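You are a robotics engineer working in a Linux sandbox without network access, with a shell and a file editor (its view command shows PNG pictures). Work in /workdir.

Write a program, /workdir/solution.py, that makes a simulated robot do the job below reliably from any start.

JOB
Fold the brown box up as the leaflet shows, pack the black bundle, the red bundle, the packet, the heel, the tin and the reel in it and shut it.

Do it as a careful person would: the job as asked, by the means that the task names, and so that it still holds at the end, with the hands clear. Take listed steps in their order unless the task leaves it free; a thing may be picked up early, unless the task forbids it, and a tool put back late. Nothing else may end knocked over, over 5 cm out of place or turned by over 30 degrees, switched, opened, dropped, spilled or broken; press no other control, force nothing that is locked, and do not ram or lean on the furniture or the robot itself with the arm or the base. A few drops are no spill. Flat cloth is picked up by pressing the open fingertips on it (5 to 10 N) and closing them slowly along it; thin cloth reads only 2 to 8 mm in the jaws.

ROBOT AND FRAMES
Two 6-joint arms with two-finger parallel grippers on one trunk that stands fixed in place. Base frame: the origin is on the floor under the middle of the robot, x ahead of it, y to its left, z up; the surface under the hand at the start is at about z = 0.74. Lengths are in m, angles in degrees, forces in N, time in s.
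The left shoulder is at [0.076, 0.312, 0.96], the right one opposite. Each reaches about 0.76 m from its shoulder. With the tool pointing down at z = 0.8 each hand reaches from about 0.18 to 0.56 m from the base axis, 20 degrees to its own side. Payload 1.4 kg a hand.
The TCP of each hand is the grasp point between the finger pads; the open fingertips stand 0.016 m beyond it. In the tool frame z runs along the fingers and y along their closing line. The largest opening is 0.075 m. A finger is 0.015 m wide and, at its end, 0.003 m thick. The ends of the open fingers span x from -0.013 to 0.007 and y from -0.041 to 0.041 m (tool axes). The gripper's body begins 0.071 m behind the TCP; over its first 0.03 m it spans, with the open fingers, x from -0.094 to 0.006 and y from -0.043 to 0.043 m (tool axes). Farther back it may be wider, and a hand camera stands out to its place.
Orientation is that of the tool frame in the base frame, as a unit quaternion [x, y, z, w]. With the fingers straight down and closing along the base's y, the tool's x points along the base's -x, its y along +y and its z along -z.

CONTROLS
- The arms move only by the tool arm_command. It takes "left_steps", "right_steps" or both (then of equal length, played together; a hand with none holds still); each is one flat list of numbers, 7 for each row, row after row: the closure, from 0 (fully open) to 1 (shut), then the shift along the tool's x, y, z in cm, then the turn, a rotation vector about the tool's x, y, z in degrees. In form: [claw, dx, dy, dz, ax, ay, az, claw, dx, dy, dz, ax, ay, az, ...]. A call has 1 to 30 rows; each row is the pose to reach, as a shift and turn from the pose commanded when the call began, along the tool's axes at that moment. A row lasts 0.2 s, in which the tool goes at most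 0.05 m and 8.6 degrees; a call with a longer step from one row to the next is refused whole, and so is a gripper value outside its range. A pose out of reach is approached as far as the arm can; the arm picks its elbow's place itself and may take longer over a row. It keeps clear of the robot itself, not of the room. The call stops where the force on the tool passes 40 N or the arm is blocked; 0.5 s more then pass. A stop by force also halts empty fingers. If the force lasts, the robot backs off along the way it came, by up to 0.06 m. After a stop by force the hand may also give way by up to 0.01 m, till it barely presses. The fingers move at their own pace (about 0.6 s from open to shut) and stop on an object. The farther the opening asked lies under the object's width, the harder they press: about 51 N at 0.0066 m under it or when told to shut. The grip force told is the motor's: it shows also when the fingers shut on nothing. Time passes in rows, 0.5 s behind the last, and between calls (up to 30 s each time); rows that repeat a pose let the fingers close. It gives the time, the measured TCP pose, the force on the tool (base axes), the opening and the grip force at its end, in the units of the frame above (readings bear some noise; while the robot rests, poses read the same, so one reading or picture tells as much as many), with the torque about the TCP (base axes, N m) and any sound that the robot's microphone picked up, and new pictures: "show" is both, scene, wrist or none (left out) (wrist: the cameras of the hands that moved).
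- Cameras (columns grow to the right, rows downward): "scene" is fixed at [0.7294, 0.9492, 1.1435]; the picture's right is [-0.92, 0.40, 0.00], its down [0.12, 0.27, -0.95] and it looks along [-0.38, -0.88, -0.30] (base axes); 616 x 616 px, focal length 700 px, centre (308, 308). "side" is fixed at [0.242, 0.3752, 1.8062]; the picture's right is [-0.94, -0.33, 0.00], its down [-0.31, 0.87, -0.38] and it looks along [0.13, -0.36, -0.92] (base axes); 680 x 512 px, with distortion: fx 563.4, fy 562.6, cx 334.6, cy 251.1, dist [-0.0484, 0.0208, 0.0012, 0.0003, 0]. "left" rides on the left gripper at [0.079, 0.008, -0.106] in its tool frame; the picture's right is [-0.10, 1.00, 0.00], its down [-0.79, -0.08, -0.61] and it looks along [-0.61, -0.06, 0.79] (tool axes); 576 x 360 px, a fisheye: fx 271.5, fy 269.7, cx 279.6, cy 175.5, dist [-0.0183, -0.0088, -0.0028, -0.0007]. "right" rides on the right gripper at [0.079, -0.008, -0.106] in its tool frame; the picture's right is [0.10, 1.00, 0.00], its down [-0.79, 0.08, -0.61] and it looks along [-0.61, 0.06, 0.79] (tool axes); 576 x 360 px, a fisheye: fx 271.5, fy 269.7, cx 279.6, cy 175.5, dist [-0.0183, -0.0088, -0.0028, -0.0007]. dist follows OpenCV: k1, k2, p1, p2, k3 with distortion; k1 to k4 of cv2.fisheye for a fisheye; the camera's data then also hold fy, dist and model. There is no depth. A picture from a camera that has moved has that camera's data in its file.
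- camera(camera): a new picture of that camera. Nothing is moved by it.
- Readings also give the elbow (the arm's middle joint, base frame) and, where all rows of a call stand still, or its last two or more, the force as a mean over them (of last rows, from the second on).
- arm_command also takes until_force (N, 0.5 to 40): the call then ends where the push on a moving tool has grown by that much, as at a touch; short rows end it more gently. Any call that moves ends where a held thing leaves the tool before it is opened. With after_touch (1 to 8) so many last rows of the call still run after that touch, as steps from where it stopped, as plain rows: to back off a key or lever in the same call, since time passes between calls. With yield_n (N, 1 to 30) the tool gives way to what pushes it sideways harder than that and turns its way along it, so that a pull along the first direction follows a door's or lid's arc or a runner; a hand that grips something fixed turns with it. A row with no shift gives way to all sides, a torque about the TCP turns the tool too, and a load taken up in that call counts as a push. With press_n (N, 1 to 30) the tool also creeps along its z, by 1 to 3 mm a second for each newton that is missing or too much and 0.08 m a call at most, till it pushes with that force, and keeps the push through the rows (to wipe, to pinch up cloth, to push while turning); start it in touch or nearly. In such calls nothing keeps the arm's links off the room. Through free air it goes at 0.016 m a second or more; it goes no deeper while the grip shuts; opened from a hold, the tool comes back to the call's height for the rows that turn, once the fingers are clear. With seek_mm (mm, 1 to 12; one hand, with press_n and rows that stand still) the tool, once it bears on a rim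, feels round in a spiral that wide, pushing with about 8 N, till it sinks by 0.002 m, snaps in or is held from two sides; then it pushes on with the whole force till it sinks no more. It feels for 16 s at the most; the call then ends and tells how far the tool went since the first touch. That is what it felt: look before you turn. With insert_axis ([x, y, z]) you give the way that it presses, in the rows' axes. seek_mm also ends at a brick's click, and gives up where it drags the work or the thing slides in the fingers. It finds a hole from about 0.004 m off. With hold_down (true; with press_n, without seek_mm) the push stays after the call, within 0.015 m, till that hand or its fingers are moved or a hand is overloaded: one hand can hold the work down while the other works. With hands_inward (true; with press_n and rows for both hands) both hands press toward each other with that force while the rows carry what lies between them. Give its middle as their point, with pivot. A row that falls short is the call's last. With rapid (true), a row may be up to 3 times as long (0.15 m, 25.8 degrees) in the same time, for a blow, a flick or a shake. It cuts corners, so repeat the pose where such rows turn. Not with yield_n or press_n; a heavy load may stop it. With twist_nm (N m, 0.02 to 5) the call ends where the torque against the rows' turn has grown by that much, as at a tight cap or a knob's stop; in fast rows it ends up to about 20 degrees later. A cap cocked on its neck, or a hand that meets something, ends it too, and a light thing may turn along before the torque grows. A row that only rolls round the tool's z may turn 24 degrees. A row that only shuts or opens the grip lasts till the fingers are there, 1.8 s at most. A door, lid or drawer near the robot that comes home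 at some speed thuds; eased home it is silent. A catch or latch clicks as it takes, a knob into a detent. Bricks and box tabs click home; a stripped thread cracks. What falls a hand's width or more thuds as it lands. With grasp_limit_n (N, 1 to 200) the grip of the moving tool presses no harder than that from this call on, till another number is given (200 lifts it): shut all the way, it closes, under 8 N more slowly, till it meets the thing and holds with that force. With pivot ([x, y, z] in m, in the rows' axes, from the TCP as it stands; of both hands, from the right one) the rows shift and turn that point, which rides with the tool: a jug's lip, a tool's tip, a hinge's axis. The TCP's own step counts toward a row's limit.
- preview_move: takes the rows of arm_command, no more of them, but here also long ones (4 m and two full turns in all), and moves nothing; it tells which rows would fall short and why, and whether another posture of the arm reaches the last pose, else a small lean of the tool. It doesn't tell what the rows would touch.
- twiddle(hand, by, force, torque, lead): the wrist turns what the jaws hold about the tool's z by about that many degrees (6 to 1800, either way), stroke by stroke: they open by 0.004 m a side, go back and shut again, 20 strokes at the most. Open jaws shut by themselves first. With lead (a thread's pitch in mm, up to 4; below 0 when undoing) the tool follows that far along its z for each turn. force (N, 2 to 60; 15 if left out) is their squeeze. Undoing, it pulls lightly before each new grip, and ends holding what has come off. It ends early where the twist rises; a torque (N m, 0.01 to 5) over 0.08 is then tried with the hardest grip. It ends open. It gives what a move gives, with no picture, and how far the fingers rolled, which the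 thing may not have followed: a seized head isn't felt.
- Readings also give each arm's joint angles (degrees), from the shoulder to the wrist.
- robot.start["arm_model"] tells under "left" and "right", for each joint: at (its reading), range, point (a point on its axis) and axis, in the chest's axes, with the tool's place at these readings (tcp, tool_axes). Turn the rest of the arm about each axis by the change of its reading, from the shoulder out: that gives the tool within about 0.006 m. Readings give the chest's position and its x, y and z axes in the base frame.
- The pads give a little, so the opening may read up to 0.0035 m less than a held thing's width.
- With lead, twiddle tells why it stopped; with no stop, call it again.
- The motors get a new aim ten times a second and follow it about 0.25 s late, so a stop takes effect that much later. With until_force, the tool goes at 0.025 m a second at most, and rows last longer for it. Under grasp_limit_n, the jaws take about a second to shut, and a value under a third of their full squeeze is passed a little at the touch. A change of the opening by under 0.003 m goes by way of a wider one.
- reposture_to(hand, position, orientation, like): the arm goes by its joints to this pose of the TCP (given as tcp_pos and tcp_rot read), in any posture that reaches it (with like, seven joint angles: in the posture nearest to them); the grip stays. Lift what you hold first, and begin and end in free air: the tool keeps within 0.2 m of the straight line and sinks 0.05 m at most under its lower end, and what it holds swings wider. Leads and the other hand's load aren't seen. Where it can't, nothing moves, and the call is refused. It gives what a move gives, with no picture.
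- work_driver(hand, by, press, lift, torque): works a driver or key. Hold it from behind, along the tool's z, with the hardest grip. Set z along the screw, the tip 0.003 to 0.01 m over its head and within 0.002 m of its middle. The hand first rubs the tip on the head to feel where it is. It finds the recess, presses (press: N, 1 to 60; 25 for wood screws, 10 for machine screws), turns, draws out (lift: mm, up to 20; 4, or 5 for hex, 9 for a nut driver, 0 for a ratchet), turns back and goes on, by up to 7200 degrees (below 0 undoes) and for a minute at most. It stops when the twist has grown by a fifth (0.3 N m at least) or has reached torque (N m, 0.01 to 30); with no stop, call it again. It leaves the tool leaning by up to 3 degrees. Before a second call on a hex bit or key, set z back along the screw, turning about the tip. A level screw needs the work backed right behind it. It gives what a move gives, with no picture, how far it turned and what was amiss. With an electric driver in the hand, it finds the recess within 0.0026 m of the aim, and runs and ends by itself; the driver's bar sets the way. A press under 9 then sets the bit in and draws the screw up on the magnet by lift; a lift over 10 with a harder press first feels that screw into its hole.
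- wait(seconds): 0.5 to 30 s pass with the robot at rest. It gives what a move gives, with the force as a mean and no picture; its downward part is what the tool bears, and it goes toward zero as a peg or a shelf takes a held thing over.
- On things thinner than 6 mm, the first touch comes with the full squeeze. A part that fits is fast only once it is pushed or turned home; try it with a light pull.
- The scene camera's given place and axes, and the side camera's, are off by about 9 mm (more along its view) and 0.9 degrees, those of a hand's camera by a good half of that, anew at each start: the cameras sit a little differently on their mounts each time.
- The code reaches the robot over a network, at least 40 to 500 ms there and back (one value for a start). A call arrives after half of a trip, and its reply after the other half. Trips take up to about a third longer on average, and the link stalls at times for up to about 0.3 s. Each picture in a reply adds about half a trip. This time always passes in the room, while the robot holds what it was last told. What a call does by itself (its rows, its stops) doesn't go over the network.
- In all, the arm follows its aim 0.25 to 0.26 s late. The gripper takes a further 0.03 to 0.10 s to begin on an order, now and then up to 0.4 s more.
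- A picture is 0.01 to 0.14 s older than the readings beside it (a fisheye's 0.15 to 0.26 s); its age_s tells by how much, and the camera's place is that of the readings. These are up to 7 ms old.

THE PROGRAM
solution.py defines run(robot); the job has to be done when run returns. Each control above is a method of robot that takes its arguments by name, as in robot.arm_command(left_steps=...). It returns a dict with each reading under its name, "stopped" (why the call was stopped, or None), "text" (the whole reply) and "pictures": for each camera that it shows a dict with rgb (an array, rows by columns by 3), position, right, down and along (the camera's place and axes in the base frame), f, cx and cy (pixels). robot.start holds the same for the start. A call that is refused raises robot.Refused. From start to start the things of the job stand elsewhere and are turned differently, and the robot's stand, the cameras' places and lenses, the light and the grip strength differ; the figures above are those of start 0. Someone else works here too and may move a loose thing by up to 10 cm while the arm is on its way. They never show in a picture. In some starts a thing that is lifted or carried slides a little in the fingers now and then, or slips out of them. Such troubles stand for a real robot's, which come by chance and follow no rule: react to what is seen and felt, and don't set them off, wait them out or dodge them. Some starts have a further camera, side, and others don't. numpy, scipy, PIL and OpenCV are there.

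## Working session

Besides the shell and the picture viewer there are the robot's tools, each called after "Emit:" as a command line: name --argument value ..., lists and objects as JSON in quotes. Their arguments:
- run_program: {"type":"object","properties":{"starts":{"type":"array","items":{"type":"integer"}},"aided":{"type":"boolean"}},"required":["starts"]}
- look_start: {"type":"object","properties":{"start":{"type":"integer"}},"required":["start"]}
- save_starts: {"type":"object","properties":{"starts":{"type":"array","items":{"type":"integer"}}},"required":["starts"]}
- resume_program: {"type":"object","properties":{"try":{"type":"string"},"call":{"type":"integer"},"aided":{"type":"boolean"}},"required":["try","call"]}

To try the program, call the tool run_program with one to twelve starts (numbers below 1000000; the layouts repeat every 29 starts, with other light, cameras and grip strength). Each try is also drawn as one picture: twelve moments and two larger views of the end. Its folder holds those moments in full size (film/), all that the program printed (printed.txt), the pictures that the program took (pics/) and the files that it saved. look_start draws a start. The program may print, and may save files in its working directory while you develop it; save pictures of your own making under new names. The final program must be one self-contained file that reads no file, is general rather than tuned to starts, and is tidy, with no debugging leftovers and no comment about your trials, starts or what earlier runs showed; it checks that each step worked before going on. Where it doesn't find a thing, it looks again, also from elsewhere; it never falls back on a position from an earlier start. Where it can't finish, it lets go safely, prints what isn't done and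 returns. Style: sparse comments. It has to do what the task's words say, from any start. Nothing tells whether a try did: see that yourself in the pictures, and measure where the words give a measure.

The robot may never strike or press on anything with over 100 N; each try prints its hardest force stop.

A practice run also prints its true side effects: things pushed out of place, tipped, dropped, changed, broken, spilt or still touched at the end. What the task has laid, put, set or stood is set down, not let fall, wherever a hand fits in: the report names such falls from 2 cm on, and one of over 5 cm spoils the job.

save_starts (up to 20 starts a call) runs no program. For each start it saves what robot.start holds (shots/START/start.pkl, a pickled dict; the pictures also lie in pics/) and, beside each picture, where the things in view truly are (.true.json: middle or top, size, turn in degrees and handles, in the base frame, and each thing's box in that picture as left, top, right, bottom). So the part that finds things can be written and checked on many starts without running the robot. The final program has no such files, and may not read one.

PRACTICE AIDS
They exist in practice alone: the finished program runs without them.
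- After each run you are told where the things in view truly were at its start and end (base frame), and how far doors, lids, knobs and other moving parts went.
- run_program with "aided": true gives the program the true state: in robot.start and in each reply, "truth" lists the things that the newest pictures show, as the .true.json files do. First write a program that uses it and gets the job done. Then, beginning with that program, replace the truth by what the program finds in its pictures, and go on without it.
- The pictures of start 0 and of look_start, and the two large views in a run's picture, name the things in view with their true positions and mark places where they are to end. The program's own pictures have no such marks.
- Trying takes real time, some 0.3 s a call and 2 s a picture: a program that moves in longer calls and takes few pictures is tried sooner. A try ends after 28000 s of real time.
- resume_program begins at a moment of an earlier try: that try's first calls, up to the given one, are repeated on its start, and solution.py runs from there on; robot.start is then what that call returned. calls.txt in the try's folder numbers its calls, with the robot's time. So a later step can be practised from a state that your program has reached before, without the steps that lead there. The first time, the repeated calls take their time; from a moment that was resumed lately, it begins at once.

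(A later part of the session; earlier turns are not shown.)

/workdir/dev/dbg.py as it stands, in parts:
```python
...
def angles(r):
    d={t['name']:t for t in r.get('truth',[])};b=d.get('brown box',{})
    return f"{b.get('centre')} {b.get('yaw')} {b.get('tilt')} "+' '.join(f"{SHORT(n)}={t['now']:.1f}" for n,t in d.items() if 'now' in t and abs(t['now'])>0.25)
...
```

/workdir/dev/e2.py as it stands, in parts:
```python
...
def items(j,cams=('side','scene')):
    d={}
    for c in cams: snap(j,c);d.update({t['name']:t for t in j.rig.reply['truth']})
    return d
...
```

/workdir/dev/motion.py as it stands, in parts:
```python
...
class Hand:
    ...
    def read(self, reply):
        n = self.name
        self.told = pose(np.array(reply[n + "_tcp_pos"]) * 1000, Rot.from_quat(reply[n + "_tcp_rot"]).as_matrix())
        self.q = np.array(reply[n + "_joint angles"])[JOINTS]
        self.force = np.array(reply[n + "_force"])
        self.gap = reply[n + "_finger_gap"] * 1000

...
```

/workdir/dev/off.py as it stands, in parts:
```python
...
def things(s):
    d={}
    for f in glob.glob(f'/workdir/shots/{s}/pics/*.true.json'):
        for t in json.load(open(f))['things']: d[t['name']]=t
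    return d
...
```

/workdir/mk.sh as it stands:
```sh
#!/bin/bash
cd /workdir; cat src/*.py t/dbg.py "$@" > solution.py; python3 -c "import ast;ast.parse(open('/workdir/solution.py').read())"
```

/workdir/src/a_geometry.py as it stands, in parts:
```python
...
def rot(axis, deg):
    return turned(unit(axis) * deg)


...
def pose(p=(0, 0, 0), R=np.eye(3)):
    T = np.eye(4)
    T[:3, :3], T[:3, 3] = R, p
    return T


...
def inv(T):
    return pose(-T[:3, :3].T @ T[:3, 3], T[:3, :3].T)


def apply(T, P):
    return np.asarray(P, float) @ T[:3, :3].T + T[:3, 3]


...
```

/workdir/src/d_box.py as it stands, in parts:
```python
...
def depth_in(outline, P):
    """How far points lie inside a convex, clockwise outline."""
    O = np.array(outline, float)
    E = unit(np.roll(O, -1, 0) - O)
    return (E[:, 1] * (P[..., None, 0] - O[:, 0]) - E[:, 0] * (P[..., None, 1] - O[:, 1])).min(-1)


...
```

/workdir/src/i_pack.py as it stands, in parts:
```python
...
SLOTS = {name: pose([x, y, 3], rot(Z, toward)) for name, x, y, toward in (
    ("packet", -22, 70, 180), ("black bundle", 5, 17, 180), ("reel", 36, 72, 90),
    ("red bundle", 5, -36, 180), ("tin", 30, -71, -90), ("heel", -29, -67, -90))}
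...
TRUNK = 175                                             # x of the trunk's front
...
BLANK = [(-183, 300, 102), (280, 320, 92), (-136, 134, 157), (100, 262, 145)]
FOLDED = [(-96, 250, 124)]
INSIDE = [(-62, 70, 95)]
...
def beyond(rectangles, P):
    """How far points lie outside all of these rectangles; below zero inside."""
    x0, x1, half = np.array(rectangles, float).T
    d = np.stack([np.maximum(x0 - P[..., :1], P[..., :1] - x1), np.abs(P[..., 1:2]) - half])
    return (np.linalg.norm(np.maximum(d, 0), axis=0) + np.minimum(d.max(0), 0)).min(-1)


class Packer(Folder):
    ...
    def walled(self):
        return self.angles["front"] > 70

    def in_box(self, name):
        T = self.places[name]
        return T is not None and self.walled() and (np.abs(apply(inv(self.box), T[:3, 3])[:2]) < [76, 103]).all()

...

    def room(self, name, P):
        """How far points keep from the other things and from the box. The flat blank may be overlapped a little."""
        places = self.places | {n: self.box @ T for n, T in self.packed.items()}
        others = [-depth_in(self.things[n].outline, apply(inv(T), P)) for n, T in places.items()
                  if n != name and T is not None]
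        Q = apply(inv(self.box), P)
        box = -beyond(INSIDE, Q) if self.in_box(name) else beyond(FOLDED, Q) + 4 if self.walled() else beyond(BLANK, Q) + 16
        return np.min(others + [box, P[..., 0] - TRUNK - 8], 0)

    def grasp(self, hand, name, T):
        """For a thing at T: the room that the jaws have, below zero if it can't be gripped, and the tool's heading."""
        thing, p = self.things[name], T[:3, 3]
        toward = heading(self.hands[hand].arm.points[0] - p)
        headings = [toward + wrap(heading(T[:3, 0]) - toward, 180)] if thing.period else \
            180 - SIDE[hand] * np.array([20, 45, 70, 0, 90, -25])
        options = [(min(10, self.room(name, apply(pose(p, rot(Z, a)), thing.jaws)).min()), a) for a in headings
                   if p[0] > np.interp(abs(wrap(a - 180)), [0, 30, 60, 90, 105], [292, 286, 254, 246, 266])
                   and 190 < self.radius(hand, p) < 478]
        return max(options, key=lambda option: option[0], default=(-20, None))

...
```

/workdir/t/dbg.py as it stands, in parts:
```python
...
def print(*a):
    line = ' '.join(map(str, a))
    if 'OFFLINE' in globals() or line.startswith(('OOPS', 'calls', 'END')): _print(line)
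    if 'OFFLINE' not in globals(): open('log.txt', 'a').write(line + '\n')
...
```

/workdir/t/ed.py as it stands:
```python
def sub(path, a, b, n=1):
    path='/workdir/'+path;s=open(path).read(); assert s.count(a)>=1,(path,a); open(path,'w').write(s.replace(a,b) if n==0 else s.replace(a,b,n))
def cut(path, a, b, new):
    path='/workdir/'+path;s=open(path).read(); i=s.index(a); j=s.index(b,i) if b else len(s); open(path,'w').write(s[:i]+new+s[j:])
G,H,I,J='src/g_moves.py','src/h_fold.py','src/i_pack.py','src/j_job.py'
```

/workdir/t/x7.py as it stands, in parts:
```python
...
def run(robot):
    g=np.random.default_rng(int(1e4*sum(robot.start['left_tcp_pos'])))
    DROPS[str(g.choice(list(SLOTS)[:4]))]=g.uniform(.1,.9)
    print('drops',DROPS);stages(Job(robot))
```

Emit:
run_program --starts '[14,16,0]' --aided true

```text
start 14: the program ran to its end; ended at 758 s after 385 calls; force stops 0; side effects: none; picture: runs/102_start14/film.png
truly, at the start (base frame, m): brown box middle [0.372, -0.05, 0.741], turned -87.0 degrees; black bundle middle [0.31, 0.175, 0.75], turned 49.0 degrees; brown box inside top [0.373, -0.049, 0.743], turned -87.0 degrees; red bundle middle [0.593, -0.351, 0.75], turned 178.0 degrees; packet middle [0.531, 0.132, 0.751], turned 16.0 degrees; heel middle [0.513, -0.257, 0.751], turned 14.0 degrees; tin middle [0.375, -0.325, 0.75], turned 39.0 degrees; reel middle [0.673, 0.118, 0.755], turned 134.0 degrees; yellow duster middle [0.323, -0.677, 0.74]; brown box right front ear middle [0.275, -0.187, 0.741], turned to -0.0 degrees (shut 90.0, open 0.0); brown box right side middle [0.38, -0.18, 0.741], turned to 0.0 degrees (shut 90.0, open 0.0); brown box left front ear middle [0.259, 0.075, 0.741], turned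 to -0.0 degrees (shut 90.0, open 0.0); brown box left side middle [0.364, 0.081, 0.741], turned to 0.0 degrees (shut 90.0, open 0.0); grey heel lift middle [0.592, 0.63, 0.744], turned -94.0 degrees
truly, at the end (base frame, m): brown box middle [0.437, -0.153, 0.741], turned -88.0 degrees; black bundle middle [0.299, 0.2, 0.75], turned 19.0 degrees; brown box inside top [0.439, -0.153, 0.743], turned -88.0 degrees; red bundle middle [0.588, -0.442, 0.75], turned 164.0 degrees; packet middle [0.511, 0.204, 0.751], turned 14.0 degrees; heel middle [0.4, -0.132, 0.754], turned 89.0 degrees; tin middle [0.351, -0.392, 0.75], turned 54.0 degrees; reel middle [0.68, 0.117, 0.755], turned 143.0 degrees; brown box right front ear middle [0.337, -0.287, 0.742], turned to 0.1 degrees (shut 90.0, open 0.0); brown box front wall middle [0.334, -0.156, 0.742], turned to 0.0 degrees (shut 90.0, open 0.0); brown box wall top middle [0.306, -0.157, 0.742], turned to 0.0 degrees (shut 90.0, open 0.0); brown box inner wall middle [0.278, -0.158, 0.742], turned to -0.0 degrees (shut 90.0, open 0.0); brown box right side middle [0.441, -0.284, 0.742], turned to 0.1 degrees (shut 90.0, open 0.0); brown box left front ear middle [0.328, -0.026, 0.742], turned to 0.0 degrees (shut 90.0, open 0.0); brown box right back ear middle [0.545, -0.281, 0.742], turned to 0.1 degrees (shut 90.0, open 0.0); brown box back wall middle [0.541, -0.15, 0.742], turned to 0.0 degrees (shut 90.0, open 0.0)
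truly, parts that move: brown box right front ear turns from 90 (shut) to 0 (open) degrees: -0 at the start, -0 to 0.1 on the way, 0.1 at the end; brown box right side turns from 90 (shut) to 0 (open) degrees: 0 at the start, 0 to 0.1 on the way, 0.1 at the end; brown box left front ear turns from 90 (shut) to 0 (open) degrees: -0 at the start, -0 to -0 on the way, 0 at the end; brown box left side turns from 90 (shut) to 0 (open) degrees: 0 at the start, 0 to 0.1 on the way, 0.1 at the end; brown box front wall turns from 90 (shut) to 0 (open) degrees: -0 at the start, -0 to 0.2 on the way, 0 at the end; brown box wall top turns from 90 (shut) to 0 (open) degrees: -0 at the start, -0 to -0 on the way, 0 at the end; brown box right back ear turns from 90 (shut) to 0 (open) degrees: 0 at the start, 0 to 0.1 on the way, 0.1 at the end; brown box inner wall turns from 90 (shut) to 0 (open) degrees: -0 at the start, -0 to -0 on the way, -0 at the end
calls 385 pics 117 real 572 cpu 28 start 15:01:46

start 16: the program ran to its end; ended at 720 s after 425 calls; force stops 0; side effects: none; picture: runs/102_start16/film.png
truly, at the start (base frame, m): brown box middle [0.378, 0.051, 0.741], turned -115.0 degrees; black bundle middle [0.308, 0.275, 0.75], turned 93.0 degrees; brown box inside top [0.38, 0.05, 0.743], turned -115.0 degrees; red bundle middle [0.253, -0.228, 0.75], turned 2.0 degrees; packet middle [0.546, 0.288, 0.751], turned -146.0 degrees; heel middle [0.356, -0.232, 0.751], turned 143.0 degrees; tin middle [0.466, -0.216, 0.75], turned 68.0 degrees; reel middle [0.622, 0.232, 0.755], turned -2.0 degrees; brown box front wall middle [0.284, 0.095, 0.741], turned to -0.0 degrees (shut 90.0, open 0.0); brown box wall top middle [0.259,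 0.107, 0.741], turned to -0.0 degrees (shut 90.0, open 0.0); brown box inner wall middle [0.234, 0.118, 0.741], turned to -0.0 degrees (shut 90.0, open 0.0); brown box left front ear middle [0.339, 0.214, 0.741], turned to -0.0 degrees (shut 90.0, open 0.0); brown box left side middle [0.434, 0.169, 0.741], turned to 0.0 degrees (shut 90.0, open 0.0); brown box right side middle [0.322, -0.068, 0.741], turned to 0.0 degrees (shut 90.0, open 0.0); brown box right front ear middle [0.228, -0.023, 0.741], turned to -0.0 degrees (shut 90.0, open 0.0); brown box back wall middle [0.472, 0.007, 0.741], turned to -0.0 degrees (shut 90.0, open 0.0)
truly, at the end (base frame, m): brown box middle [0.289, -0.045, 0.741], turned -73.0 degrees; black bundle middle [0.308, 0.275, 0.75], turned 93.0 degrees; brown box inside top [0.29, -0.045, 0.743], turned -73.0 degrees; red bundle middle [0.234, -0.359, 0.75], turned -15.0 degrees; packet middle [0.546, 0.288, 0.751], turned -146.0 degrees; heel middle [0.266, 0.086, 0.754], turned -33.0 degrees; tin middle [0.379, -0.032, 0.753], turned 147.0 degrees; reel middle [0.622, 0.232, 0.755], turned -2.0 degrees; brown box right side middle [0.327, -0.17, 0.742], turned to 0.1 degrees (shut 90.0, open 0.0); brown box right front ear middle [0.227, -0.201, 0.742], turned to 0.1 degrees (shut 90.0, open 0.0); brown box left back ear middle [0.349, 0.11, 0.742], turned to 0.1 degrees (shut 90.0, open 0.0); brown box right back ear middle [0.426, -0.14, 0.742], turned to 0.0 degrees (shut 90.0, open 0.0); brown box left lid wing middle [0.45, 0.131, 0.742], turned to 0.1 degrees (shut 90.0, open 0.0); brown box left side middle [0.25, 0.08, 0.742], turned to 0.0 degrees (shut 90.0, open 0.0); brown box front wall middle [0.189, -0.075,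 0.742], turned to 0.1 degrees (shut 90.0, open 0.0); brown box wall top middle [0.163, -0.084, 0.742], turned to -0.1 degrees (shut 90.0, open 0.0)
truly, parts that move: brown box front wall turns from 90 (shut) to 0 (open) degrees: -0 at the start, -0 to 0.1 on the way, 0.1 at the end; brown box wall top turns from 90 (shut) to 0 (open) degrees: -0 at the start, -0.1 to -0 on the way, -0.1 at the end; brown box inner wall turns from 90 (shut) to 0 (open) degrees: -0 at the start, -0.1 to -0 on the way, -0.1 at the end; brown box left front ear turns from 90 (shut) to 0 (open) degrees: -0 at the start, -0 to -0 on the way, 0 at the end; brown box left side turns from 90 (shut) to 0 (open) degrees: 0 at the start, 0 to 0.1 on the way, 0 at the end; brown box right side turns from 90 (shut) to 0 (open) degrees: 0 at the start, -0.1 to 0.2 on the way, 0.1 at the end; brown box right front ear turns from 90 (shut) to 0 (open) degrees: -0 at the start, -0 to 0.2 on the way, 0.1 at the end; brown box back wall turns from 90 (shut) to 0 (open) degrees: -0 at the start, -0.2 to 0.1 on the way, 0 at the end
calls 425 pics 138 real 589 cpu 28 start 15:01:46

start 0: the program ran to its end; ended at 498 s after 293 calls; force stops 0; side effects: none; picture: runs/102_start0/film.png
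truly, at the start (base frame, m): brown box middle [0.304, 0.002, 0.741], turned -93.0 degrees; black bundle middle [0.366, 0.256, 0.75], turned 17.0 degrees; brown box inside top [0.306, 0.002, 0.743], turned -93.0 degrees; red bundle middle [0.257, -0.262, 0.75], turned -96.0 degrees; packet middle [0.507, 0.242, 0.751], turned 58.0 degrees; heel middle [0.569, -0.205, 0.751], turned -49.0 degrees; tin middle [0.361, -0.246, 0.75], turned -85.0 degrees; reel middle [0.651, 0.275, 0.755], turned 37.0 degrees; brown box right side middle [0.298, -0.129, 0.741], turned to 0.0 degrees (shut 90.0, open 0.0); brown box right front ear middle [0.193, -0.124, 0.741], turned to -0.0 degrees (shut 90.0, open 0.0); brown box right back ear middle [0.401, -0.134, 0.741], turned to 0.0 degrees (shut 90.0, open 0.0); brown box front wall middle [0.201, 0.007, 0.741], turned to -0.0 degrees (shut 90.0, open 0.0); brown box back wall middle [0.408, -0.003, 0.741], turned to -0.0 degrees (shut 90.0, open 0.0); brown box wall top middle [0.173, 0.008, 0.741], turned to -0.0 degrees (shut 90.0, open 0.0); brown box right lid wing middle [0.504, -0.129, 0.741], turned to 0.0 degrees (shut 90.0, open 0.0); brown box inner wall middle [0.145, 0.009, 0.741], turned to -0.0 degrees (shut 90.0, open 0.0)
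truly, at the end (base frame, m): brown box middle [0.353, 0.002, 0.742], turned -86.0 degrees; black bundle middle [0.369, 0.29, 0.75], turned 90.0 degrees; brown box inside top [0.354, 0.002, 0.743], turned -86.0 degrees; red bundle middle [0.257, -0.262, 0.75], turned -96.0 degrees; packet middle [0.507, 0.242, 0.751], turned 58.0 degrees; heel middle [0.321, -0.14, 0.754], turned -91.0 degrees; tin middle [0.395, -0.047, 0.753], turned -53.0 degrees; reel middle [0.651, 0.275, 0.755], turned 37.0 degrees; brown box left side middle [0.343, 0.133, 0.742], turned to 0.0 degrees (shut 90.0, open 0.0); brown box right side middle [0.363, -0.129, 0.741], turned to -0.0 degrees (shut 90.0, open 0.0); brown box right front ear middle [0.258, -0.136, 0.742], turned to 0.1 degrees (shut 90.0, open 0.0); brown box left front ear middle [0.238, 0.125, 0.742], turned to 0.0 degrees (shut 90.0, open 0.0); brown box left back ear middle [0.446, 0.14, 0.742], turned to 0.0 degrees (shut 90.0, open 0.0); brown box right back ear middle [0.465, -0.121, 0.742], turned to 0.1 degrees (shut 90.0, open 0.0); brown box left lid wing middle [0.549, 0.138, 0.742], turned to 0.0 degrees (shut 90.0, open 0.0); brown box front wall middle [0.249, -0.006, 0.742], turned to 0.1 degrees (shut 90.0, open 0.0)
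truly, parts that move: brown box right side turns from 90 (shut) to 0 (open) degrees: 0 at the start, -0.1 to 0.1 on the way, -0 at the end; brown box right front ear turns from 90 (shut) to 0 (open) degrees: -0 at the start, -0 to 0.1 on the way, 0.1 at the end; brown box right back ear turns from 90 (shut) to 0 (open) degrees: 0 at the start, -0.1 to 0.1 on the way, 0.1 at the end; brown box front wall turns from 90 (shut) to 0 (open) degrees: -0 at the start, -0 to 0.1 on the way, 0.1 at the end; brown box back wall turns from 90 (shut) to 0 (open) degrees: -0 at the start, -0 to -0 on the way, -0 at the end; brown box wall top turns from 90 (shut) to 0 (open) degrees: -0 at the start, -0 to -0 on the way, 0 at the end; brown box right lid wing turns from 90 (shut) to 0 (open) degrees: 0 at the start, 0 to 0 on the way, 0 at the end; brown box inner wall turns from 90 (shut) to 0 (open) degrees: -0 at the start, -0 to -0 on the way, 0 at the end
calls 293 pics 101 real 415 cpu 23 start 15:01:47
```

```bash
cd /workdir; for d in runs/102_*; do echo $d; sed -n '/DROPPED/,$p' $d/log.txt | grep -E "DROPPED|topple|BRING|glance|find|drag|pick" | grep -v "^#.*pick" | sed 's/stowed False//; s/  */ /g; s/[][()]//g' | cut -c1-110 | head -42; done
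```

```text
runs/102_start0
 DROPPED on edge tin 121
 find 137 tin look 0 seen  144., -232., 0 true  140., -228., 10., -60, 0 
 glance 139 pick tin look 0 seen  139., -233., 0 true  140., -228., 10., -60, 0 room 10
BRING tin right tin look 0 seen  37., -55., 180 true  39., -52., 13., -79, 0
 glance 151 drag tin look 0 seen  38., -53., 0 true  39., -52., 13., -79, 0 room -75
#161 drag right tin g74.7/0.3 350,23 y1 t0 
 glance 163 pick tin look 0 seen  130., -263., 0 true  130., -259., 10., -111, 0 room 10
 DROPPED on edge tin 170
 find 186 tin look 0 seen  128., -250., 0 true  123., -247., 10., -37, 0 
 glance 188 pick tin look 0 seen  123., -250., 0 true  123., -247., 10., -37, 0 room 10
BRING tin right tin look 0 seen  37., -55., 180 true  38., -52., 13., -57, 0
 glance 200 drag heel look 0 seen  218., -231., 39 true  215., -232., 11., -50, 0 room -20
#206 drag right heel g74.7/74.8 350,23 y1 t0 
 glance 208 pick heel look 0 seen  150., -254., 41 true  149., -251., 11., -49, 0 room 10
 DROPPED on edge heel 215
 find 231 heel look 0 seen  117., -224., 53 true  110., -225., 11., -30, 0 
 glance 233 pick heel look 0 seen  113., -227., 61 true  110., -225., 11., -30, 0 room 10
BRING heel right heel look 0 seen  -33., -165., 180 true  -34., -164., 13., -92, 5
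 glance 245 drag heel look 0 seen  -33., -166., -5 true  -34., -164., 13., -92, 5 room -11
#252 drag right heel g74.7/0.0 353,2 y4 t0 
 glance 254 pick heel look 0 seen  19., -250., -11 true  3., -227., 11., -103, 0 room 10
 glance 256 pick heel look 0 seen  21., -252., -8 true  3., -227., 11., -103, 0 room 10
 DROPPED on edge heel 264
 find 280 heel look 0 seen  103., -214., 51 true  96., -212., 11., -32, 0 
 glance 282 pick heel look 0 seen  98., -216., 58 true  96., -212., 11., -32, 0 room 10
BRING heel right heel look 0 seen  -44., -143., 176 true  -42., -139., 14., -95, 0
runs/102_start14
 DROPPED on edge tin 146
 find 162 tin look 0 seen  134., -317., 0 true  131., -312., 10., 80, 0 
 glance 164 pick tin look 0 seen  130., -316., 0 true  131., -312., 10., 80, 0 room 10
BRING tin right tin look 0 seen  -1., -329., -180 true  0., -326., 10., 60, 0
 glance 176 pick tin look 0 seen  -1., -330., 0 true  0., -326., 10., 60, 0 room 10
 DROPPED on edge tin 185
 find 205 tin look 0 seen  67., -345., 1 true  64., -340., 10., 89, 0 
 glance 207 pick tin look 0 seen  67., -344., 1 true  64., -340., 10., 89, 0 room 10
BRING tin right tin look 0 seen  -9., -320., -179 true  -11., -317., 10., 70, 0
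 glance 219 pick heel look 0 seen  153., -241., 102 true  150., -236., 11., 13, 0 room 10
 DROPPED on edge heel 227
 find 245 heel look 0 seen  117., -234., -109 true  114., -232., 11., 152, 0 
 glance 247 pick heel look 0 seen  116., -233., -115 true  114., -232., 11., 152, 0 room 10
BRING heel right heel look 0 seen  37., -109., -180 true  34., -109., 14., 88, 0
 glance 259 drag heel look 0 seen  34., -110., 176 true  34., -109., 14., 88, 0 room -66
#268 drag right heel g75.2/0.2 414,-221 y-7 t0 
 glance 270 pick heel look 0 seen  72., -314., 166 true  34., -109., 14., 87, 0 room 10
 DROPPED on edge heel 278
 find 294 heel look 0 seen  73., -22., -111 true  67., -25., 14., 156, 0 
 glance 296 drag heel look 0 seen  67., -25., -113 true  67., -25., 14., 156, 0 room -86
#306 drag right heel g75.2/0.0 349,-4 y14 t0 
 glance 309 pick heel look 0 seen -24., 209., -88 true  66., -24., 14., 157, 0 room 10
 glance 311 pick heel look 0 seen -20., 208., -92 true  66., -24., 14., 157, 0 room -20
 glance 313 drag heel look 0 seen -21., 208., -92 true  66., -24., 14., 157, 0 room -20
#319 drag left heel g74.7/74.7 349,-4 y14 t0 
 glance 321 pick heel look 0 seen -44., 223., -92 true 53., -2., 14., 156, 0 room 10
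 glance 323 pick heel look 0 seen -41., 222., -91 true 53., -2., 14., 156, 0 room 10
 find 359 heel look 0 seen  58., -13., -115 true 55., -7., 14., 156, 0 
 glance 361 drag heel look 0 seen 53., -8., -111 true 55., -7., 14., 156, 0 room -100
#370 drag right heel g74.8/0.2 437,-153 y2 t0 
 glance 372 pick heel look 0 seen  103., -188., -129 true  57., -10., 14., 155, 0 room 6
 glance 374 pick heel look 0 seen  107., -189., -124 true  57., -10., 14., 155, 0 room 9
BRING heel right heel look 0 seen  17., -136., 167 true -36., 22., 14., 87, 0
runs/102_start16
 DROPPED on edge heel 127
 find 143 heel look 0 seen  217., -208., -125 true  213., -206., 11., 145, 0 
 glance 145 drag heel look 0 seen  214., -210., -125 true  213., -206., 11., 145, 0 room -20
#151 drag right heel g75.2/75.0 346,28 y-1 t0 
 glance 153 pick heel look 0 seen  129., -185., -123 true  130., -182., 11., 145, 0 room 4
BRING heel right heel look 0 seen -26., -60., -179 true -27., -59., 14., 88, 0
 glance 165 drag heel look 0 seen -26., -60., 177 true -27., -59., 14., 88, 0 room -115
#174 drag right heel g75.2/0.1 368,-174 y-12 t0 
 glance 176 pick heel look 0 seen  -12., -260., 167 true -26., -61., 14., 88, 0 room 10
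 glance 178 pick heel look 0 seen  -10., -258., 168 true -26., -61., 14., 88, 0 room 10
 DROPPED on edge heel 186
 find 202 heel look 0 seen 188., 26., -5 true 187., 24., 14., 163, 0 
 glance 204 drag heel look 0 seen 191., 26., -105 true 187., 24., 14., 163, 0 room -20
#215 drag right heel g75.2/0.0 275,-98 y6 t0 
 glance 218 pick heel look 0 seen -48., 199., -67 true 104., 115., 14., 178, 0 room 10
 glance 220 pick heel look 0 seen -42., 196., -76 true 104., 115., 14., 178, 0 room 10
BRING heel left heel look 0 seen -78., 131., -168 true 53., 61., 14., -95, 0
 glance 235 drag tin look 0 seen None true  183., -279., 10., 138, 0 room False
#235 drag right tin g74.7/75.0 275,-98 y6 t0 
 find 245 tin look 0 seen  153., -157., 12 true  183., -279., 10., 138, 0 
 glance 247 drag tin look 0 seen  152., -155., 12 true  183., -279., 10., 138, 0 room -2
#257 drag right tin g74.7/0.0 280,-84 y11 t0 
 find 267 tin look 0 seen  93., -17., 12 true  147., -156., 12., 144, 4 
 glance 269 drag tin look 0 seen  91., -17., 12 true  147., -156., 12., 144, 4 room -79
#277 drag right tin g74.7/0.0 287,-52 y16 t0 
 find 287 tin look 0 seen 62., 45., 12 true  119., -130., 13., 81, 0 
 glance 289 drag tin look 0 seen 61., 45., 12 true  119., -130., 13., 81, 0 room -76
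#298 !! drag the right arm cannot reach 285. 101. 773. 288,-45 y17 t0 
 RECOVER 298 the right arm cannot reach 285. 101. 773. 'drag', '_go4', 'go', 'move', 'plan', 'rows'
 find 314 tin look 0 seen 51., 99., -17 true 52., 98., 13., 112, 0 
 glance 316 drag tin look 0 seen  47., 100., -17 true 52., 98., 13., 112, 0 room -48
#327 drag right tin g74.7/0.0 288,-45 y17 t0 
 glance 329 pick tin look 0 seen  92., -194., -17 true  96., -193., 10., 71, 0 room 10
 DROPPED on edge tin 337
 find 353 tin look 0 seen  125., -255., -17 true  126., -251., 10., 117, 0 
 glance 355 pick tin look 0 seen  123., -254., -17 true  126., -251., 10., 117, 0 room 10
BRING tin right tin look 0 seen  25., -224., 163 true  29., -221., 10., 100, 0
 glance 367 pick tin look 0 seen  26., -223., -17 true  29., -221., 10., 100, 0 room 10
 glance 379 pick tin look 2 seen  29., -327., 180 true  31., -321., 24., -153, 97 room 10
 glance 381 pick tin look 2 seen  31., -326., 178 true  31., -321., 24., -153, 97 room 10
#386 topple right tin g74.7/27.0 289,-45 y17 t0 
 glance 389 pick tin look 0 seen  31., -299., -17 true  33., -295., 10., 97, 0 room 10
```

```bash
cd /workdir; cat > /tmp/e.py <<'E'
exec(open('/workdir/t/ed.py').read())
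cut(I,'''    def room(self''','''    def grasp(''','''    def room(self, name, P, overlap=16):
        """How far points keep from the other things and from the box. The blank may be overlapped."""
        places = self.places | {n: self.box @ T for n, T in self.packed.items()}
        others = [-depth_in(self.things[n].outline, apply(inv(T), P)) for n, T in places.items()
                  if n != name and T is not None]
        Q = apply(inv(self.box), P)
        box = beyond(FOLDED, Q) + 4 if self.walled() else beyond(BLANK, Q) + overlap
        return np.min(others + [-beyond(INSIDE, Q) if self.in_box(name) else box, P[..., 0] - TRUNK - 8], 0)

''')
sub(I,'''        options = [(min(10, self.room(name, apply(pose(p, rot(Z, a)), thing.jaws)).min()), a) for a in headings
''','''        overlap = np.inf if max(self.angles.values()) < 20 else 16
        options = [(min(10, self.room(name, apply(pose(p, rot(Z, a)), thing.jaws), overlap).min()), a) for a in headings
''')
sub('t/x7.py',"list(SLOTS)[:4]","list(SLOTS)")
E
python3 /tmp/e.py; ./mk.sh t/x4.py t/x7.py; timeout 250 python3 t/d4.py "range(1,29,9)" 2>&1 | tail -4 | cut -c1-200; ./mk.sh t/x4.py t/x7.py; python3 -c "
print([29*(700+37*i)+l for i,l in enumerate([1,2,3,8,9,11,12,19,21,22,23,24])])"
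```

```text
1 [reel G44 r36] ree>280,247 red>330,-290 bla>370,275 | R B P R H [tin G159 r109] T
10 | B P [reel G55 r151] R R [tin G80 r62] T [heel G170 r109] H
19 [blac F52 r29] bla>270,198 ree>490,212 | B R [pack G93 r108] P R [tin G51 r36] T [heel G102 r107] H
28 ree>280,247 [blac F19 r39] bla>400,240 red>390,-290 | R B P R [tin G33 r47] T [heel G131 r108] H
[20301, 21375, 22449, 23527, 24601, 25676, 26750, 27830, 28905, 29979, 31053, 32127]
```

Emit:
run_program --starts '[20301,21375,22449,23527,24601,25676,26750,27830,28905,29979,31053,32127]' --aided true

```text
start 20301: the program ran to its end; ended at 1903 s after 1051 calls; force stops 1, the hardest at 40 N; side effects: none; picture: runs/103_start20301/film.png
truly, at the start (base frame, m): brown box middle [0.348, -0.038, 0.741], turned -92.0 degrees; black bundle middle [0.369, 0.207, 0.75], turned -24.0 degrees; brown box inside top [0.35, -0.038, 0.743], turned -92.0 degrees; red bundle middle [0.331, -0.277, 0.75], turned -60.0 degrees; packet middle [0.477, 0.202, 0.751], turned 97.0 degrees; heel middle [0.486, -0.264, 0.751], turned 123.0 degrees; tin middle [0.668, -0.215, 0.75], turned 133.0 degrees; reel middle [0.226, 0.195, 0.755], turned -160.0 degrees; brown box right side middle [0.343, -0.169, 0.741], turned to 0.0 degrees (shut 90.0, open 0.0); brown box right back ear middle [0.446, -0.173, 0.741], turned to 0.0 degrees (shut 90.0, open 0.0); brown box right front ear middle [0.238, -0.165, 0.741], turned to -0.0 degrees (shut 90.0, open 0.0); brown box back wall middle [0.452, -0.042, 0.741], turned to -0.0 degrees (shut 90.0, open 0.0); brown box left side middle [0.353, 0.093, 0.741], turned to 0.0 degrees (shut 90.0, open 0.0); brown box left front ear middle [0.248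, 0.097, 0.741], turned to -0.0 degrees (shut 90.0, open 0.0); brown box front wall middle [0.244, -0.034, 0.741], turned to -0.0 degrees (shut 90.0, open 0.0); brown box right lid wing middle [0.549, -0.167, 0.741], turned to 0.0 degrees (shut 90.0, open 0.0)
truly, at the end (base frame, m): brown box middle [0.388, -0.013, 0.741], turned -62.0 degrees; black bundle middle [0.383, 0.016, 0.753], turned -62.0 degrees; brown box inside top [0.39, -0.012, 0.743], turned -62.0 degrees; red bundle middle [0.402, -0.025, 0.753], turned -62.0 degrees; packet middle [0.334, 0.037, 0.754], turned -152.0 degrees; heel middle [0.402, -0.082, 0.754], turned -28.0 degrees; tin middle [0.457, -0.047, 0.753], turned -132.0 degrees; reel middle [0.383, 0.061, 0.758], turned 161.0 degrees; brown box right front ear middle [0.358, -0.117, 0.766], turned to 89.6 degrees (shut 90.0, open 0.0); brown box left lid wing middle [0.345, 0.079, 0.769], turned to 91.6 degrees (shut 90.0, open 0.0); brown box left side middle [0.338, 0.082, 0.766], turned to 89.6 degrees (shut 90.0, open 0.0); brown box wall top middle [0.321, -0.048, 0.791], turned to 79.7 degrees (shut 90.0, open 0.0); brown box left back ear middle [0.418, 0.093, 0.766], turned to 90.3 degrees (shut 90.0, open 0.0); brown box right side middle [0.438, -0.107, 0.766], turned to 89.6 degrees (shut 90.0, open 0.0); brown box right lid wing middle [0.44, -0.101, 0.769], turned to 89.2 degrees (shut 90.0, open 0.0); brown box front wall middle [0.318, -0.05, 0.766], turned to 89.5 degrees (shut 90.0, open 0.0)
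truly, parts that move: brown box right side turns from 90 (shut) to 0 (open) degrees: 0 at the start, 0 to 139.8 on the way, 89.6 at the end; brown box right back ear turns from 90 (shut) to 0 (open) degrees: 0 at the start, -10.9 to 167.8 on the way, 94.3 at the end; brown box right front ear turns from 90 (shut) to 0 (open) degrees: -0 at the start, -10.9 to 146.4 on the way, 89.6 at the end; brown box back wall turns from 90 (shut) to 0 (open) degrees: -0 at the start, -0.7 to 90.7 on the way, 87.5 at the end; brown box left side turns from 90 (shut) to 0 (open) degrees: 0 at the start, 0 to 150.1 on the way, 89.6 at the end; brown box left front ear turns from 90 (shut) to 0 (open) degrees: -0 at the start, -42.4 to 147.8 on the way, 89.6 at the end; brown box front wall turns from 90 (shut) to 0 (open) degrees: -0 at the start, -0 to 90.6 on the way, 89.5 at the end; brown box right lid wing turns from 90 (shut) to 0 (open) degrees: 0 at the start, 0 to 160 on the way, 89.2 at the end
END ok back=nan lid=nan flap=nan
calls 1051 pics 425 real 2290 cpu 104 start 15:13:54

start 21375: the program ran to its end; ended at 1322 s after 632 calls; force stops 1, the hardest at 40 N; side effects: fb heel was dropped, not set down; heel was let fall 6 cm into its place; picture: runs/103_start21375/film.png
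truly, at the start (base frame, m): brown box middle [0.409, 0.034, 0.741], turned -59.0 degrees; black bundle middle [0.325, 0.266, 0.75], turned -65.0 degrees; brown box inside top [0.41, 0.035, 0.743], turned -59.0 degrees; red bundle middle [0.308, -0.223, 0.75], turned -178.0 degrees; packet middle [0.697, 0.255, 0.751], turned -81.0 degrees; heel middle [0.626, -0.196, 0.751], turned 1.0 degrees; tin middle [0.503, -0.239, 0.75], turned -160.0 degrees; reel middle [0.445, 0.284, 0.755], turned 174.0 degrees; brown box inner wall middle [0.272, -0.047, 0.741], turned to -0.0 degrees (shut 90.0, open 0.0); brown box wall top middle [0.296, -0.033, 0.741], turned to -0.0 degrees (shut 90.0, open 0.0); brown box front wall middle [0.32, -0.018, 0.741], turned to -0.0 degrees (shut 90.0, open 0.0); brown box right front ear middle [0.385, -0.132, 0.741], turned to -0.0 degrees (shut 90.0, open 0.0); brown box left front ear middle [0.252, 0.094, 0.741], turned to -0.0 degrees (shut 90.0, open 0.0); brown box right side middle [0.476, -0.079, 0.741], turned to 0.0 degrees (shut 90.0, open 0.0); brown box left side middle [0.342, 0.147, 0.741], turned to 0.0 degrees (shut 90.0, open 0.0); brown box back wall middle [0.498, 0.087, 0.741], turned to -0.0 degrees (shut 90.0, open 0.0)
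truly, at the end (base frame, m): brown box middle [0.396, -0.007, 0.741], turned -68.0 degrees; black bundle middle [0.39, 0.024, 0.753], turned -67.0 degrees; brown box inside top [0.397, -0.006, 0.743], turned -68.0 degrees; red bundle middle [0.403, -0.016, 0.753], turned 108.0 degrees; packet middle [0.352, 0.048, 0.754], turned 22.0 degrees; heel middle [0.383, -0.065, 0.764], turned 17.0 degrees; tin middle [0.443, -0.059, 0.753], turned -68.0 degrees; reel middle [0.4, 0.067, 0.758], turned 75.0 degrees; brown box left lid wing middle [0.362, 0.089, 0.769], turned to 90.2 degrees (shut 90.0, open 0.0); brown box left side middle [0.356, 0.092, 0.766], turned to 89.6 degrees (shut 90.0, open 0.0); brown box left back ear middle [0.436, 0.095, 0.766], turned to 89.5 degrees (shut 90.0, open 0.0); brown box right side middle [0.435, -0.106, 0.766], turned to 89.6 degrees (shut 90.0, open 0.0); brown box right lid wing middle [0.438, -0.1, 0.769], turned to 90.8 degrees (shut 90.0, open 0.0); brown box wall top middle [0.325, -0.035, 0.791], turned to 78.7 degrees (shut 90.0, open 0.0); brown box left front ear middle [0.296, 0.036, 0.766], turned to 89.6 degrees (shut 90.0, open 0.0); brown box front wall middle [0.322, -0.037, 0.766], turned to 89.5 degrees (shut 90.0, open 0.0)
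truly, parts that move: brown box inner wall turns from 90 (shut) to 0 (open) degrees: -0 at the start, -0 to 110.1 on the way, 100.3 at the end; brown box wall top turns from 90 (shut) to 0 (open) degrees: -0 at the start, -0 to 98.4 on the way, 78.7 at the end; brown box front wall turns from 90 (shut) to 0 (open) degrees: -0 at the start, -0 to 90.6 on the way, 89.5 at the end; brown box right front ear turns from 90 (shut) to 0 (open) degrees: -0 at the start, -12 to 146.1 on the way, 89.6 at the end; brown box left front ear turns from 90 (shut) to 0 (open) degrees: -0 at the start, -28 to 151.3 on the way, 89.6 at the end; brown box right side turns from 90 (shut) to 0 (open) degrees: 0 at the start, 0 to 140.3 on the way, 89.6 at the end; brown box left side turns from 90 (shut) to 0 (open) degrees: 0 at the start, 0 to 146.8 on the way, 89.6 at the end; brown box back wall turns from 90 (shut) to 0 (open) degrees: -0 at the start, -0.7 to 90.5 on the way, 87.2 at the end
END ok back=nan lid=nan flap=nan
calls 632 pics 209 real 1714 cpu 50 start 15:14:19

start 22449: the program ran to its end; ended at 2110 s after 1087 calls; force stops 1, the hardest at 40 N; side effects: none; picture: runs/103_start22449/film.png
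truly, at the start (base frame, m): brown box middle [0.411, 0.011, 0.741], turned -93.0 degrees; black bundle middle [0.309, 0.258, 0.75], turned 128.0 degrees; brown box inside top [0.413, 0.011, 0.743], turned -93.0 degrees; red bundle middle [0.468, -0.204, 0.75], turned -97.0 degrees; packet middle [0.59, 0.291, 0.751], turned 161.0 degrees; heel middle [0.656, -0.191, 0.751], turned 92.0 degrees; tin middle [0.458, -0.277, 0.75], turned 123.0 degrees; reel middle [0.407, 0.279, 0.755], turned 87.0 degrees; brown box left front ear middle [0.313, 0.147, 0.741], turned to -0.0 degrees (shut 90.0, open 0.0); yellow duster middle [0.373, -0.577, 0.74]; brown box left side middle [0.418, 0.142, 0.741], turned to 0.0 degrees (shut 90.0, open 0.0); brown box front wall middle [0.307, 0.017, 0.741], turned to -0.0 degrees (shut 90.0, open 0.0); brown box wall top middle [0.28, 0.018, 0.741], turned to -0.0 degrees (shut 90.0, open 0.0); brown box left back ear middle [0.521, 0.137, 0.741], turned to 0.0 degrees (shut 90.0, open 0.0); brown box inner wall middle [0.252, 0.019, 0.741], turned to -0.0 degrees (shut 90.0, open 0.0); brown box back wall middle [0.515, 0.006, 0.741], turned to -0.0 degrees (shut 90.0, open 0.0)
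truly, at the end (base frame, m): brown box middle [0.375, 0.009, 0.741], turned -52.0 degrees; black bundle middle [0.393, 0.003, 0.759], turned 56.0 degrees; brown box inside top [0.377, 0.01, 0.743], turned -52.0 degrees; red bundle middle [0.394, -0.031, 0.759], turned 56.0 degrees; packet middle [0.313, 0.051, 0.754], turned -125.0 degrees; heel middle [0.409, -0.081, 0.768], turned -142.0 degrees; tin middle [0.449, -0.032, 0.753], turned -130.0 degrees; reel middle [0.443, 0.02, 0.76], turned 38.0 degrees; brown box left lid wing middle [0.385, 0.145, 0.856], turned to 91.0 degrees (shut 90.0, open 0.0); brown box lid flap middle [0.446, 0.064, 0.929], turned to 83.2 degrees (shut 90.0, open 0.0); brown box lid middle [0.462, 0.076, 0.853], turned to 40.6 degrees (shut 90.0, open 0.0); brown box right front ear middle [0.363, -0.099, 0.767], turned to 89.6 degrees (shut 90.0, open 0.0); brown box left back ear middle [0.387, 0.118, 0.766], turned to 89.5 degrees (shut 90.0, open 0.0); brown box left side middle [0.31, 0.093, 0.766], turned to 89.8 degrees (shut 90.0, open 0.0); brown box wall top middle [0.315, -0.037, 0.791], turned to 81.0 degrees (shut 90.0, open 0.0); brown box right side middle [0.441, -0.076, 0.766], turned to 88.8 degrees (shut 90.0, open 0.0)
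truly, parts that move: brown box left front ear turns from 90 (shut) to 0 (open) degrees: -0 at the start, -47 to 149.6 on the way, 89.6 at the end; brown box left side turns from 90 (shut) to 0 (open) degrees: 0 at the start, 0 to 151.3 on the way, 89.8 at the end; brown box front wall turns from 90 (shut) to 0 (open) degrees: -0 at the start, -0 to 90.6 on the way, 89.5 at the end; brown box wall top turns from 90 (shut) to 0 (open) degrees: -0 at the start, -0 to 98.7 on the way, 81 at the end; brown box left back ear turns from 90 (shut) to 0 (open) degrees: 0 at the start, -46.9 to 164.5 on the way, 89.5 at the end; brown box inner wall turns from 90 (shut) to 0 (open) degrees: -0 at the start, -0 to 110 on the way, 98 at the end; brown box back wall turns from 90 (shut) to 0 (open) degrees: -0 at the start, -0.7 to 90.6 on the way, 84.6 at the end; brown box right front ear turns from 90 (shut) to 0 (open) degrees: -0 at the start, -15.5 to 147.5 on the way, 89.6 at the end
OOPS Failed('the lid does not stay shut') ['stages:2435', 'close:2259', 'ensure:2167']
calls 1087 pics 386 real 2576 cpu 88 start 15:14:21

start 23527: the program ran to its end; ended at 1316 s after 670 calls; force stops 1, the hardest at 40 N; side effects: none; picture: runs/103_start23527/film.png
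truly, at the start (base frame, m): brown box middle [0.443, 0.048, 0.741], turned -100.0 degrees; black bundle middle [0.405, 0.285, 0.75], turned -174.0 degrees; brown box inside top [0.444, 0.048, 0.743], turned -100.0 degrees; red bundle middle [0.336, -0.185, 0.75], turned -158.0 degrees; packet middle [0.651, 0.292, 0.751], turned -171.0 degrees; heel middle [0.562, -0.177, 0.751], turned 20.0 degrees; tin middle [0.492, -0.254, 0.75], turned -101.0 degrees; reel middle [0.29, 0.241, 0.755], turned -53.0 degrees; brown box right front ear middle [0.317, -0.063, 0.741], turned to -0.0 degrees (shut 90.0, open 0.0); brown box right side middle [0.421, -0.081, 0.741], turned to 0.0 degrees (shut 90.0, open 0.0); brown box front wall middle [0.34, 0.066, 0.741], turned to -0.0 degrees (shut 90.0, open 0.0); brown box wall top middle [0.313, 0.07, 0.741], turned to -0.0 degrees (shut 90.0, open 0.0); brown box inner wall middle [0.286, 0.075, 0.741], turned to -0.0 degrees (shut 90.0, open 0.0); brown box right back ear middle [0.523, -0.098, 0.741], turned to 0.0 degrees (shut 90.0, open 0.0); brown box back wall middle [0.545, 0.031, 0.741], turned to -0.0 degrees (shut 90.0, open 0.0); brown box left front ear middle [0.361, 0.195, 0.741], turned to -0.0 degrees (shut 90.0, open 0.0)
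truly, at the end (base frame, m): brown box middle [0.385, 0.008, 0.741], turned -67.0 degrees; black bundle middle [0.382, 0.032, 0.753], turned -63.0 degrees; brown box inside top [0.386, 0.008, 0.743], turned -67.0 degrees; red bundle middle [0.399, -0.009, 0.753], turned 113.0 degrees; packet middle [0.34, 0.064, 0.754], turned -156.0 degrees; heel middle [0.386, -0.066, 0.754], turned -157.0 degrees; tin middle [0.445, -0.039, 0.753], turned -12.0 degrees; reel middle [0.39, 0.084, 0.758], turned -150.0 degrees; brown box right front ear middle [0.346, -0.094, 0.766], turned to 89.6 degrees (shut 90.0, open 0.0); brown box left lid wing middle [0.348, 0.102, 0.77], turned to 91.8 degrees (shut 90.0, open 0.0); brown box left side middle [0.342, 0.106, 0.766], turned to 89.5 degrees (shut 90.0, open 0.0); brown box right side middle [0.427, -0.09, 0.766], turned to 89.8 degrees (shut 90.0, open 0.0); brown box right lid wing middle [0.429, -0.084, 0.77], turned to 90.2 degrees (shut 90.0, open 0.0); brown box wall top middle [0.315, -0.023, 0.791], turned to 79.8 degrees (shut 90.0, open 0.0); brown box left back ear middle [0.422, 0.11, 0.766], turned to 91.4 degrees (shut 90.0, open 0.0); brown box front wall middle [0.312, -0.024, 0.766], turned to 89.5 degrees (shut 90.0, open 0.0)
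truly, parts that move: brown box right front ear turns from 90 (shut) to 0 (open) degrees: -0 at the start, -10.7 to 146.8 on the way, 89.6 at the end; brown box right side turns from 90 (shut) to 0 (open) degrees: 0 at the start, 0 to 139.7 on the way, 89.8 at the end; brown box front wall turns from 90 (shut) to 0 (open) degrees: -0 at the start, -0 to 90.6 on the way, 89.5 at the end; brown box wall top turns from 90 (shut) to 0 (open) degrees: -0 at the start, -0 to 98.7 on the way, 79.8 at the end; brown box inner wall turns from 90 (shut) to 0 (open) degrees: -0 at the start, -0 to 110.6 on the way, 99.3 at the end; brown box right back ear turns from 90 (shut) to 0 (open) degrees: 0 at the start, -10.7 to 172 on the way, 95.4 at the end; brown box back wall turns from 90 (shut) to 0 (open) degrees: -0 at the start, -0.6 to 90.7 on the way, 87.6 at the end; brown box left front ear turns from 90 (shut) to 0 (open) degrees: -0 at the start, -72.6 to 149.6 on the way, 89.6 at the end
END ok back=nan lid=nan flap=nan
calls 670 pics 216 real 1707 cpu 51 start 15:14:22

start 24601: the program ran to its end; ended at 1437 s after 633 calls; force stops 1, the hardest at 40 N; side effects: none; picture: runs/103_start24601/film.png
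truly, at the start (base frame, m): brown box middle [0.355, -0.056, 0.741], turned -94.0 degrees; black bundle middle [0.336, 0.173, 0.75], turned 136.0 degrees; brown box inside top [0.357, -0.057, 0.743], turned -94.0 degrees; red bundle middle [0.378, -0.323, 0.75], turned 112.0 degrees; packet middle [0.484, 0.18, 0.751], turned -13.0 degrees; heel middle [0.636, -0.261, 0.751], turned -64.0 degrees; tin middle [0.271, -0.297, 0.75], turned -88.0 degrees; reel middle [0.588, 0.133, 0.755], turned 116.0 degrees; brown box left front ear middle [0.26, 0.082, 0.741], turned to -0.0 degrees (shut 90.0, open 0.0); brown box front wall middle [0.252, -0.048, 0.741], turned to -0.0 degrees (shut 90.0, open 0.0); brown box wall top middle [0.224, -0.046, 0.741], turned to -0.0 degrees (shut 90.0, open 0.0); brown box left side middle [0.365, 0.074, 0.741], turned to 0.0 degrees (shut 90.0, open 0.0); brown box right front ear middle [0.24, -0.179, 0.741], turned to -0.0 degrees (shut 90.0, open 0.0); brown box inner wall middle [0.196, -0.044, 0.741], turned to -0.0 degrees (shut 90.0, open 0.0); brown box right side middle [0.345, -0.187, 0.741], turned to 0.0 degrees (shut 90.0, open 0.0); brown box right back ear middle [0.448, -0.195, 0.741], turned to 0.0 degrees (shut 90.0, open 0.0)
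truly, at the end (base frame, m): brown box middle [0.395, -0.011, 0.741], turned -67.0 degrees; black bundle middle [0.39, 0.02, 0.753], turned 109.0 degrees; brown box inside top [0.396, -0.01, 0.743], turned -67.0 degrees; red bundle middle [0.409, -0.022, 0.753], turned 112.0 degrees; packet middle [0.345, 0.046, 0.754], turned 23.0 degrees; heel middle [0.393, -0.084, 0.754], turned 22.0 degrees; tin middle [0.454, -0.057, 0.753], turned -48.0 degrees; reel middle [0.4, 0.063, 0.758], turned 70.0 degrees; brown box right front ear middle [0.355, -0.112, 0.766], turned to 89.6 degrees (shut 90.0, open 0.0); brown box right side middle [0.436, -0.109, 0.766], turned to 89.7 degrees (shut 90.0, open 0.0); brown box right lid wing middle [0.439, -0.103, 0.768], turned to 89.9 degrees (shut 90.0, open 0.0); brown box left side middle [0.353, 0.087, 0.766], turned to 89.7 degrees (shut 90.0, open 0.0); brown box left lid wing middle [0.359, 0.084, 0.768], turned to 91.7 degrees (shut 90.0, open 0.0); brown box wall top middle [0.325, -0.041, 0.791], turned to 78.5 degrees (shut 90.0, open 0.0); brown box left back ear middle [0.434, 0.092, 0.766], turned to 89.5 degrees (shut 90.0, open 0.0); brown box front wall middle [0.322, -0.042, 0.766], turned to 89.5 degrees (shut 90.0, open 0.0)
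truly, parts that move: brown box left front ear turns from 90 (shut) to 0 (open) degrees: -0 at the start, -67.8 to 151.1 on the way, 89.6 at the end; brown box front wall turns from 90 (shut) to 0 (open) degrees: -0 at the start, -0 to 90.6 on the way, 89.5 at the end; brown box wall top turns from 90 (shut) to 0 (open) degrees: -0 at the start, -0 to 98.3 on the way, 78.5 at the end; brown box left side turns from 90 (shut) to 0 (open) degrees: 0 at the start, 0 to 157.5 on the way, 89.7 at the end; brown box right front ear turns from 90 (shut) to 0 (open) degrees: -0 at the start, -25.9 to 142.9 on the way, 89.6 at the end; brown box inner wall turns from 90 (shut) to 0 (open) degrees: -0 at the start, -0 to 110.7 on the way, 100.5 at the end; brown box right side turns from 90 (shut) to 0 (open) degrees: 0 at the start, 0 to 145.4 on the way, 89.7 at the end; brown box right back ear turns from 90 (shut) to 0 (open) degrees: 0 at the start, -25.9 to 166.3 on the way, 95.3 at the end
END ok back=nan lid=nan flap=nan
calls 633 pics 207 real 1842 cpu 49 start 15:13:28

start 25676: the program ran to its end; ended at 2013 s after 1023 calls; force stops 1, the hardest at 40 N; side effects: none; picture: runs/103_start25676/film.png
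truly, at the start (base frame, m): brown box middle [0.445, -0.01, 0.741], turned -90.0 degrees; black bundle middle [0.456, 0.185, 0.75], turned -95.0 degrees; brown box inside top [0.446, -0.01, 0.743], turned -90.0 degrees; red bundle middle [0.347, -0.236, 0.75], turned -147.0 degrees; packet middle [0.728, 0.161, 0.751], turned -18.0 degrees; heel middle [0.566, -0.228, 0.751], turned -13.0 degrees; tin middle [0.74, -0.229, 0.75], turned 52.0 degrees; reel middle [0.549, 0.257, 0.755], turned -16.0 degrees; yellow duster middle [0.423, -0.627, 0.74]; brown box left front ear middle [0.34, 0.122, 0.741], turned to -0.0 degrees (shut 90.0, open 0.0); brown box right front ear middle [0.339, -0.14, 0.741], turned to -0.0 degrees (shut 90.0, open 0.0)
truly, at the end (base frame, m): brown box middle [0.33, -0.119, 0.741], turned 17.0 degrees; black bundle middle [0.301, -0.127, 0.753], turned 18.0 degrees; brown box inside top [0.33, -0.118, 0.743], turned 17.0 degrees; red bundle middle [0.345, -0.11, 0.753], turned 16.0 degrees; packet middle [0.267, -0.163, 0.754], turned 107.0 degrees; heel middle [0.399, -0.133, 0.754], turned 103.0 degrees; tin middle [0.513, -0.24, 0.75], turned -152.0 degrees; reel middle [0.255, -0.109, 0.758], turned 23.0 degrees; brown box lid flap middle [0.265, 0.097, 0.876], turned to 73.1 degrees (shut 90.0, open 0.0); brown box wall top middle [0.352, -0.192, 0.791], turned to 80.2 degrees (shut 90.0, open 0.0); brown box inner wall middle [0.351, -0.188, 0.768], turned to 98.8 degrees (shut 90.0, open 0.0); brown box left front ear middle [0.278, -0.214, 0.766], turned to 89.6 degrees (shut 90.0, open 0.0); brown box front wall middle [0.353, -0.195, 0.766], turned to 89.5 degrees (shut 90.0, open 0.0); brown box right lid wing middle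 [0.378, 0.073, 0.824], turned to 90.8 degrees (shut 90.0, open 0.0); brown box right front ear middle [0.427, -0.169, 0.767], turned to 89.9 degrees (shut 90.0, open 0.0); brown box left side middle [0.228, -0.15, 0.766], turned to 89.1 degrees (shut 90.0, open 0.0)
truly, parts that move: brown box left front ear turns from 90 (shut) to 0 (open) degrees: -0 at the start, -31 to 152 on the way, 89.6 at the end; brown box right front ear turns from 90 (shut) to 0 (open) degrees: -0 at the start, -6.6 to 148.2 on the way, 89.9 at the end; brown box right side turns from 90 (shut) to 0 (open) degrees: 0 at the start, 0 to 137.7 on the way, 88.6 at the end; brown box left side turns from 90 (shut) to 0 (open) degrees: 0 at the start, 0 to 147.4 on the way, 89.1 at the end; brown box wall top turns from 90 (shut) to 0 (open) degrees: -0 at the start, -0 to 98 on the way, 80.2 at the end; brown box inner wall turns from 90 (shut) to 0 (open) degrees: -0 at the start, -0 to 110.4 on the way, 98.8 at the end; brown box front wall turns from 90 (shut) to 0 (open) degrees: -0 at the start, -0.1 to 90.6 on the way, 89.5 at the end; brown box right back ear turns from 90 (shut) to 0 (open) degrees: 0 at the start, -6.6 to 170.4 on the way, 100.7 at the end
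OOPS RuntimeError('too many') ['stages:2434', 'fill:2234', 'stand:2184', 'ensure:2162', '_rec2:2425']
calls 1023 pics 327 real 2338 cpu 65 start 15:13:29

start 26750: the program ran to its end; ended at 1305 s after 657 calls; force stops 0; side effects: none; picture: runs/103_start26750/film.png
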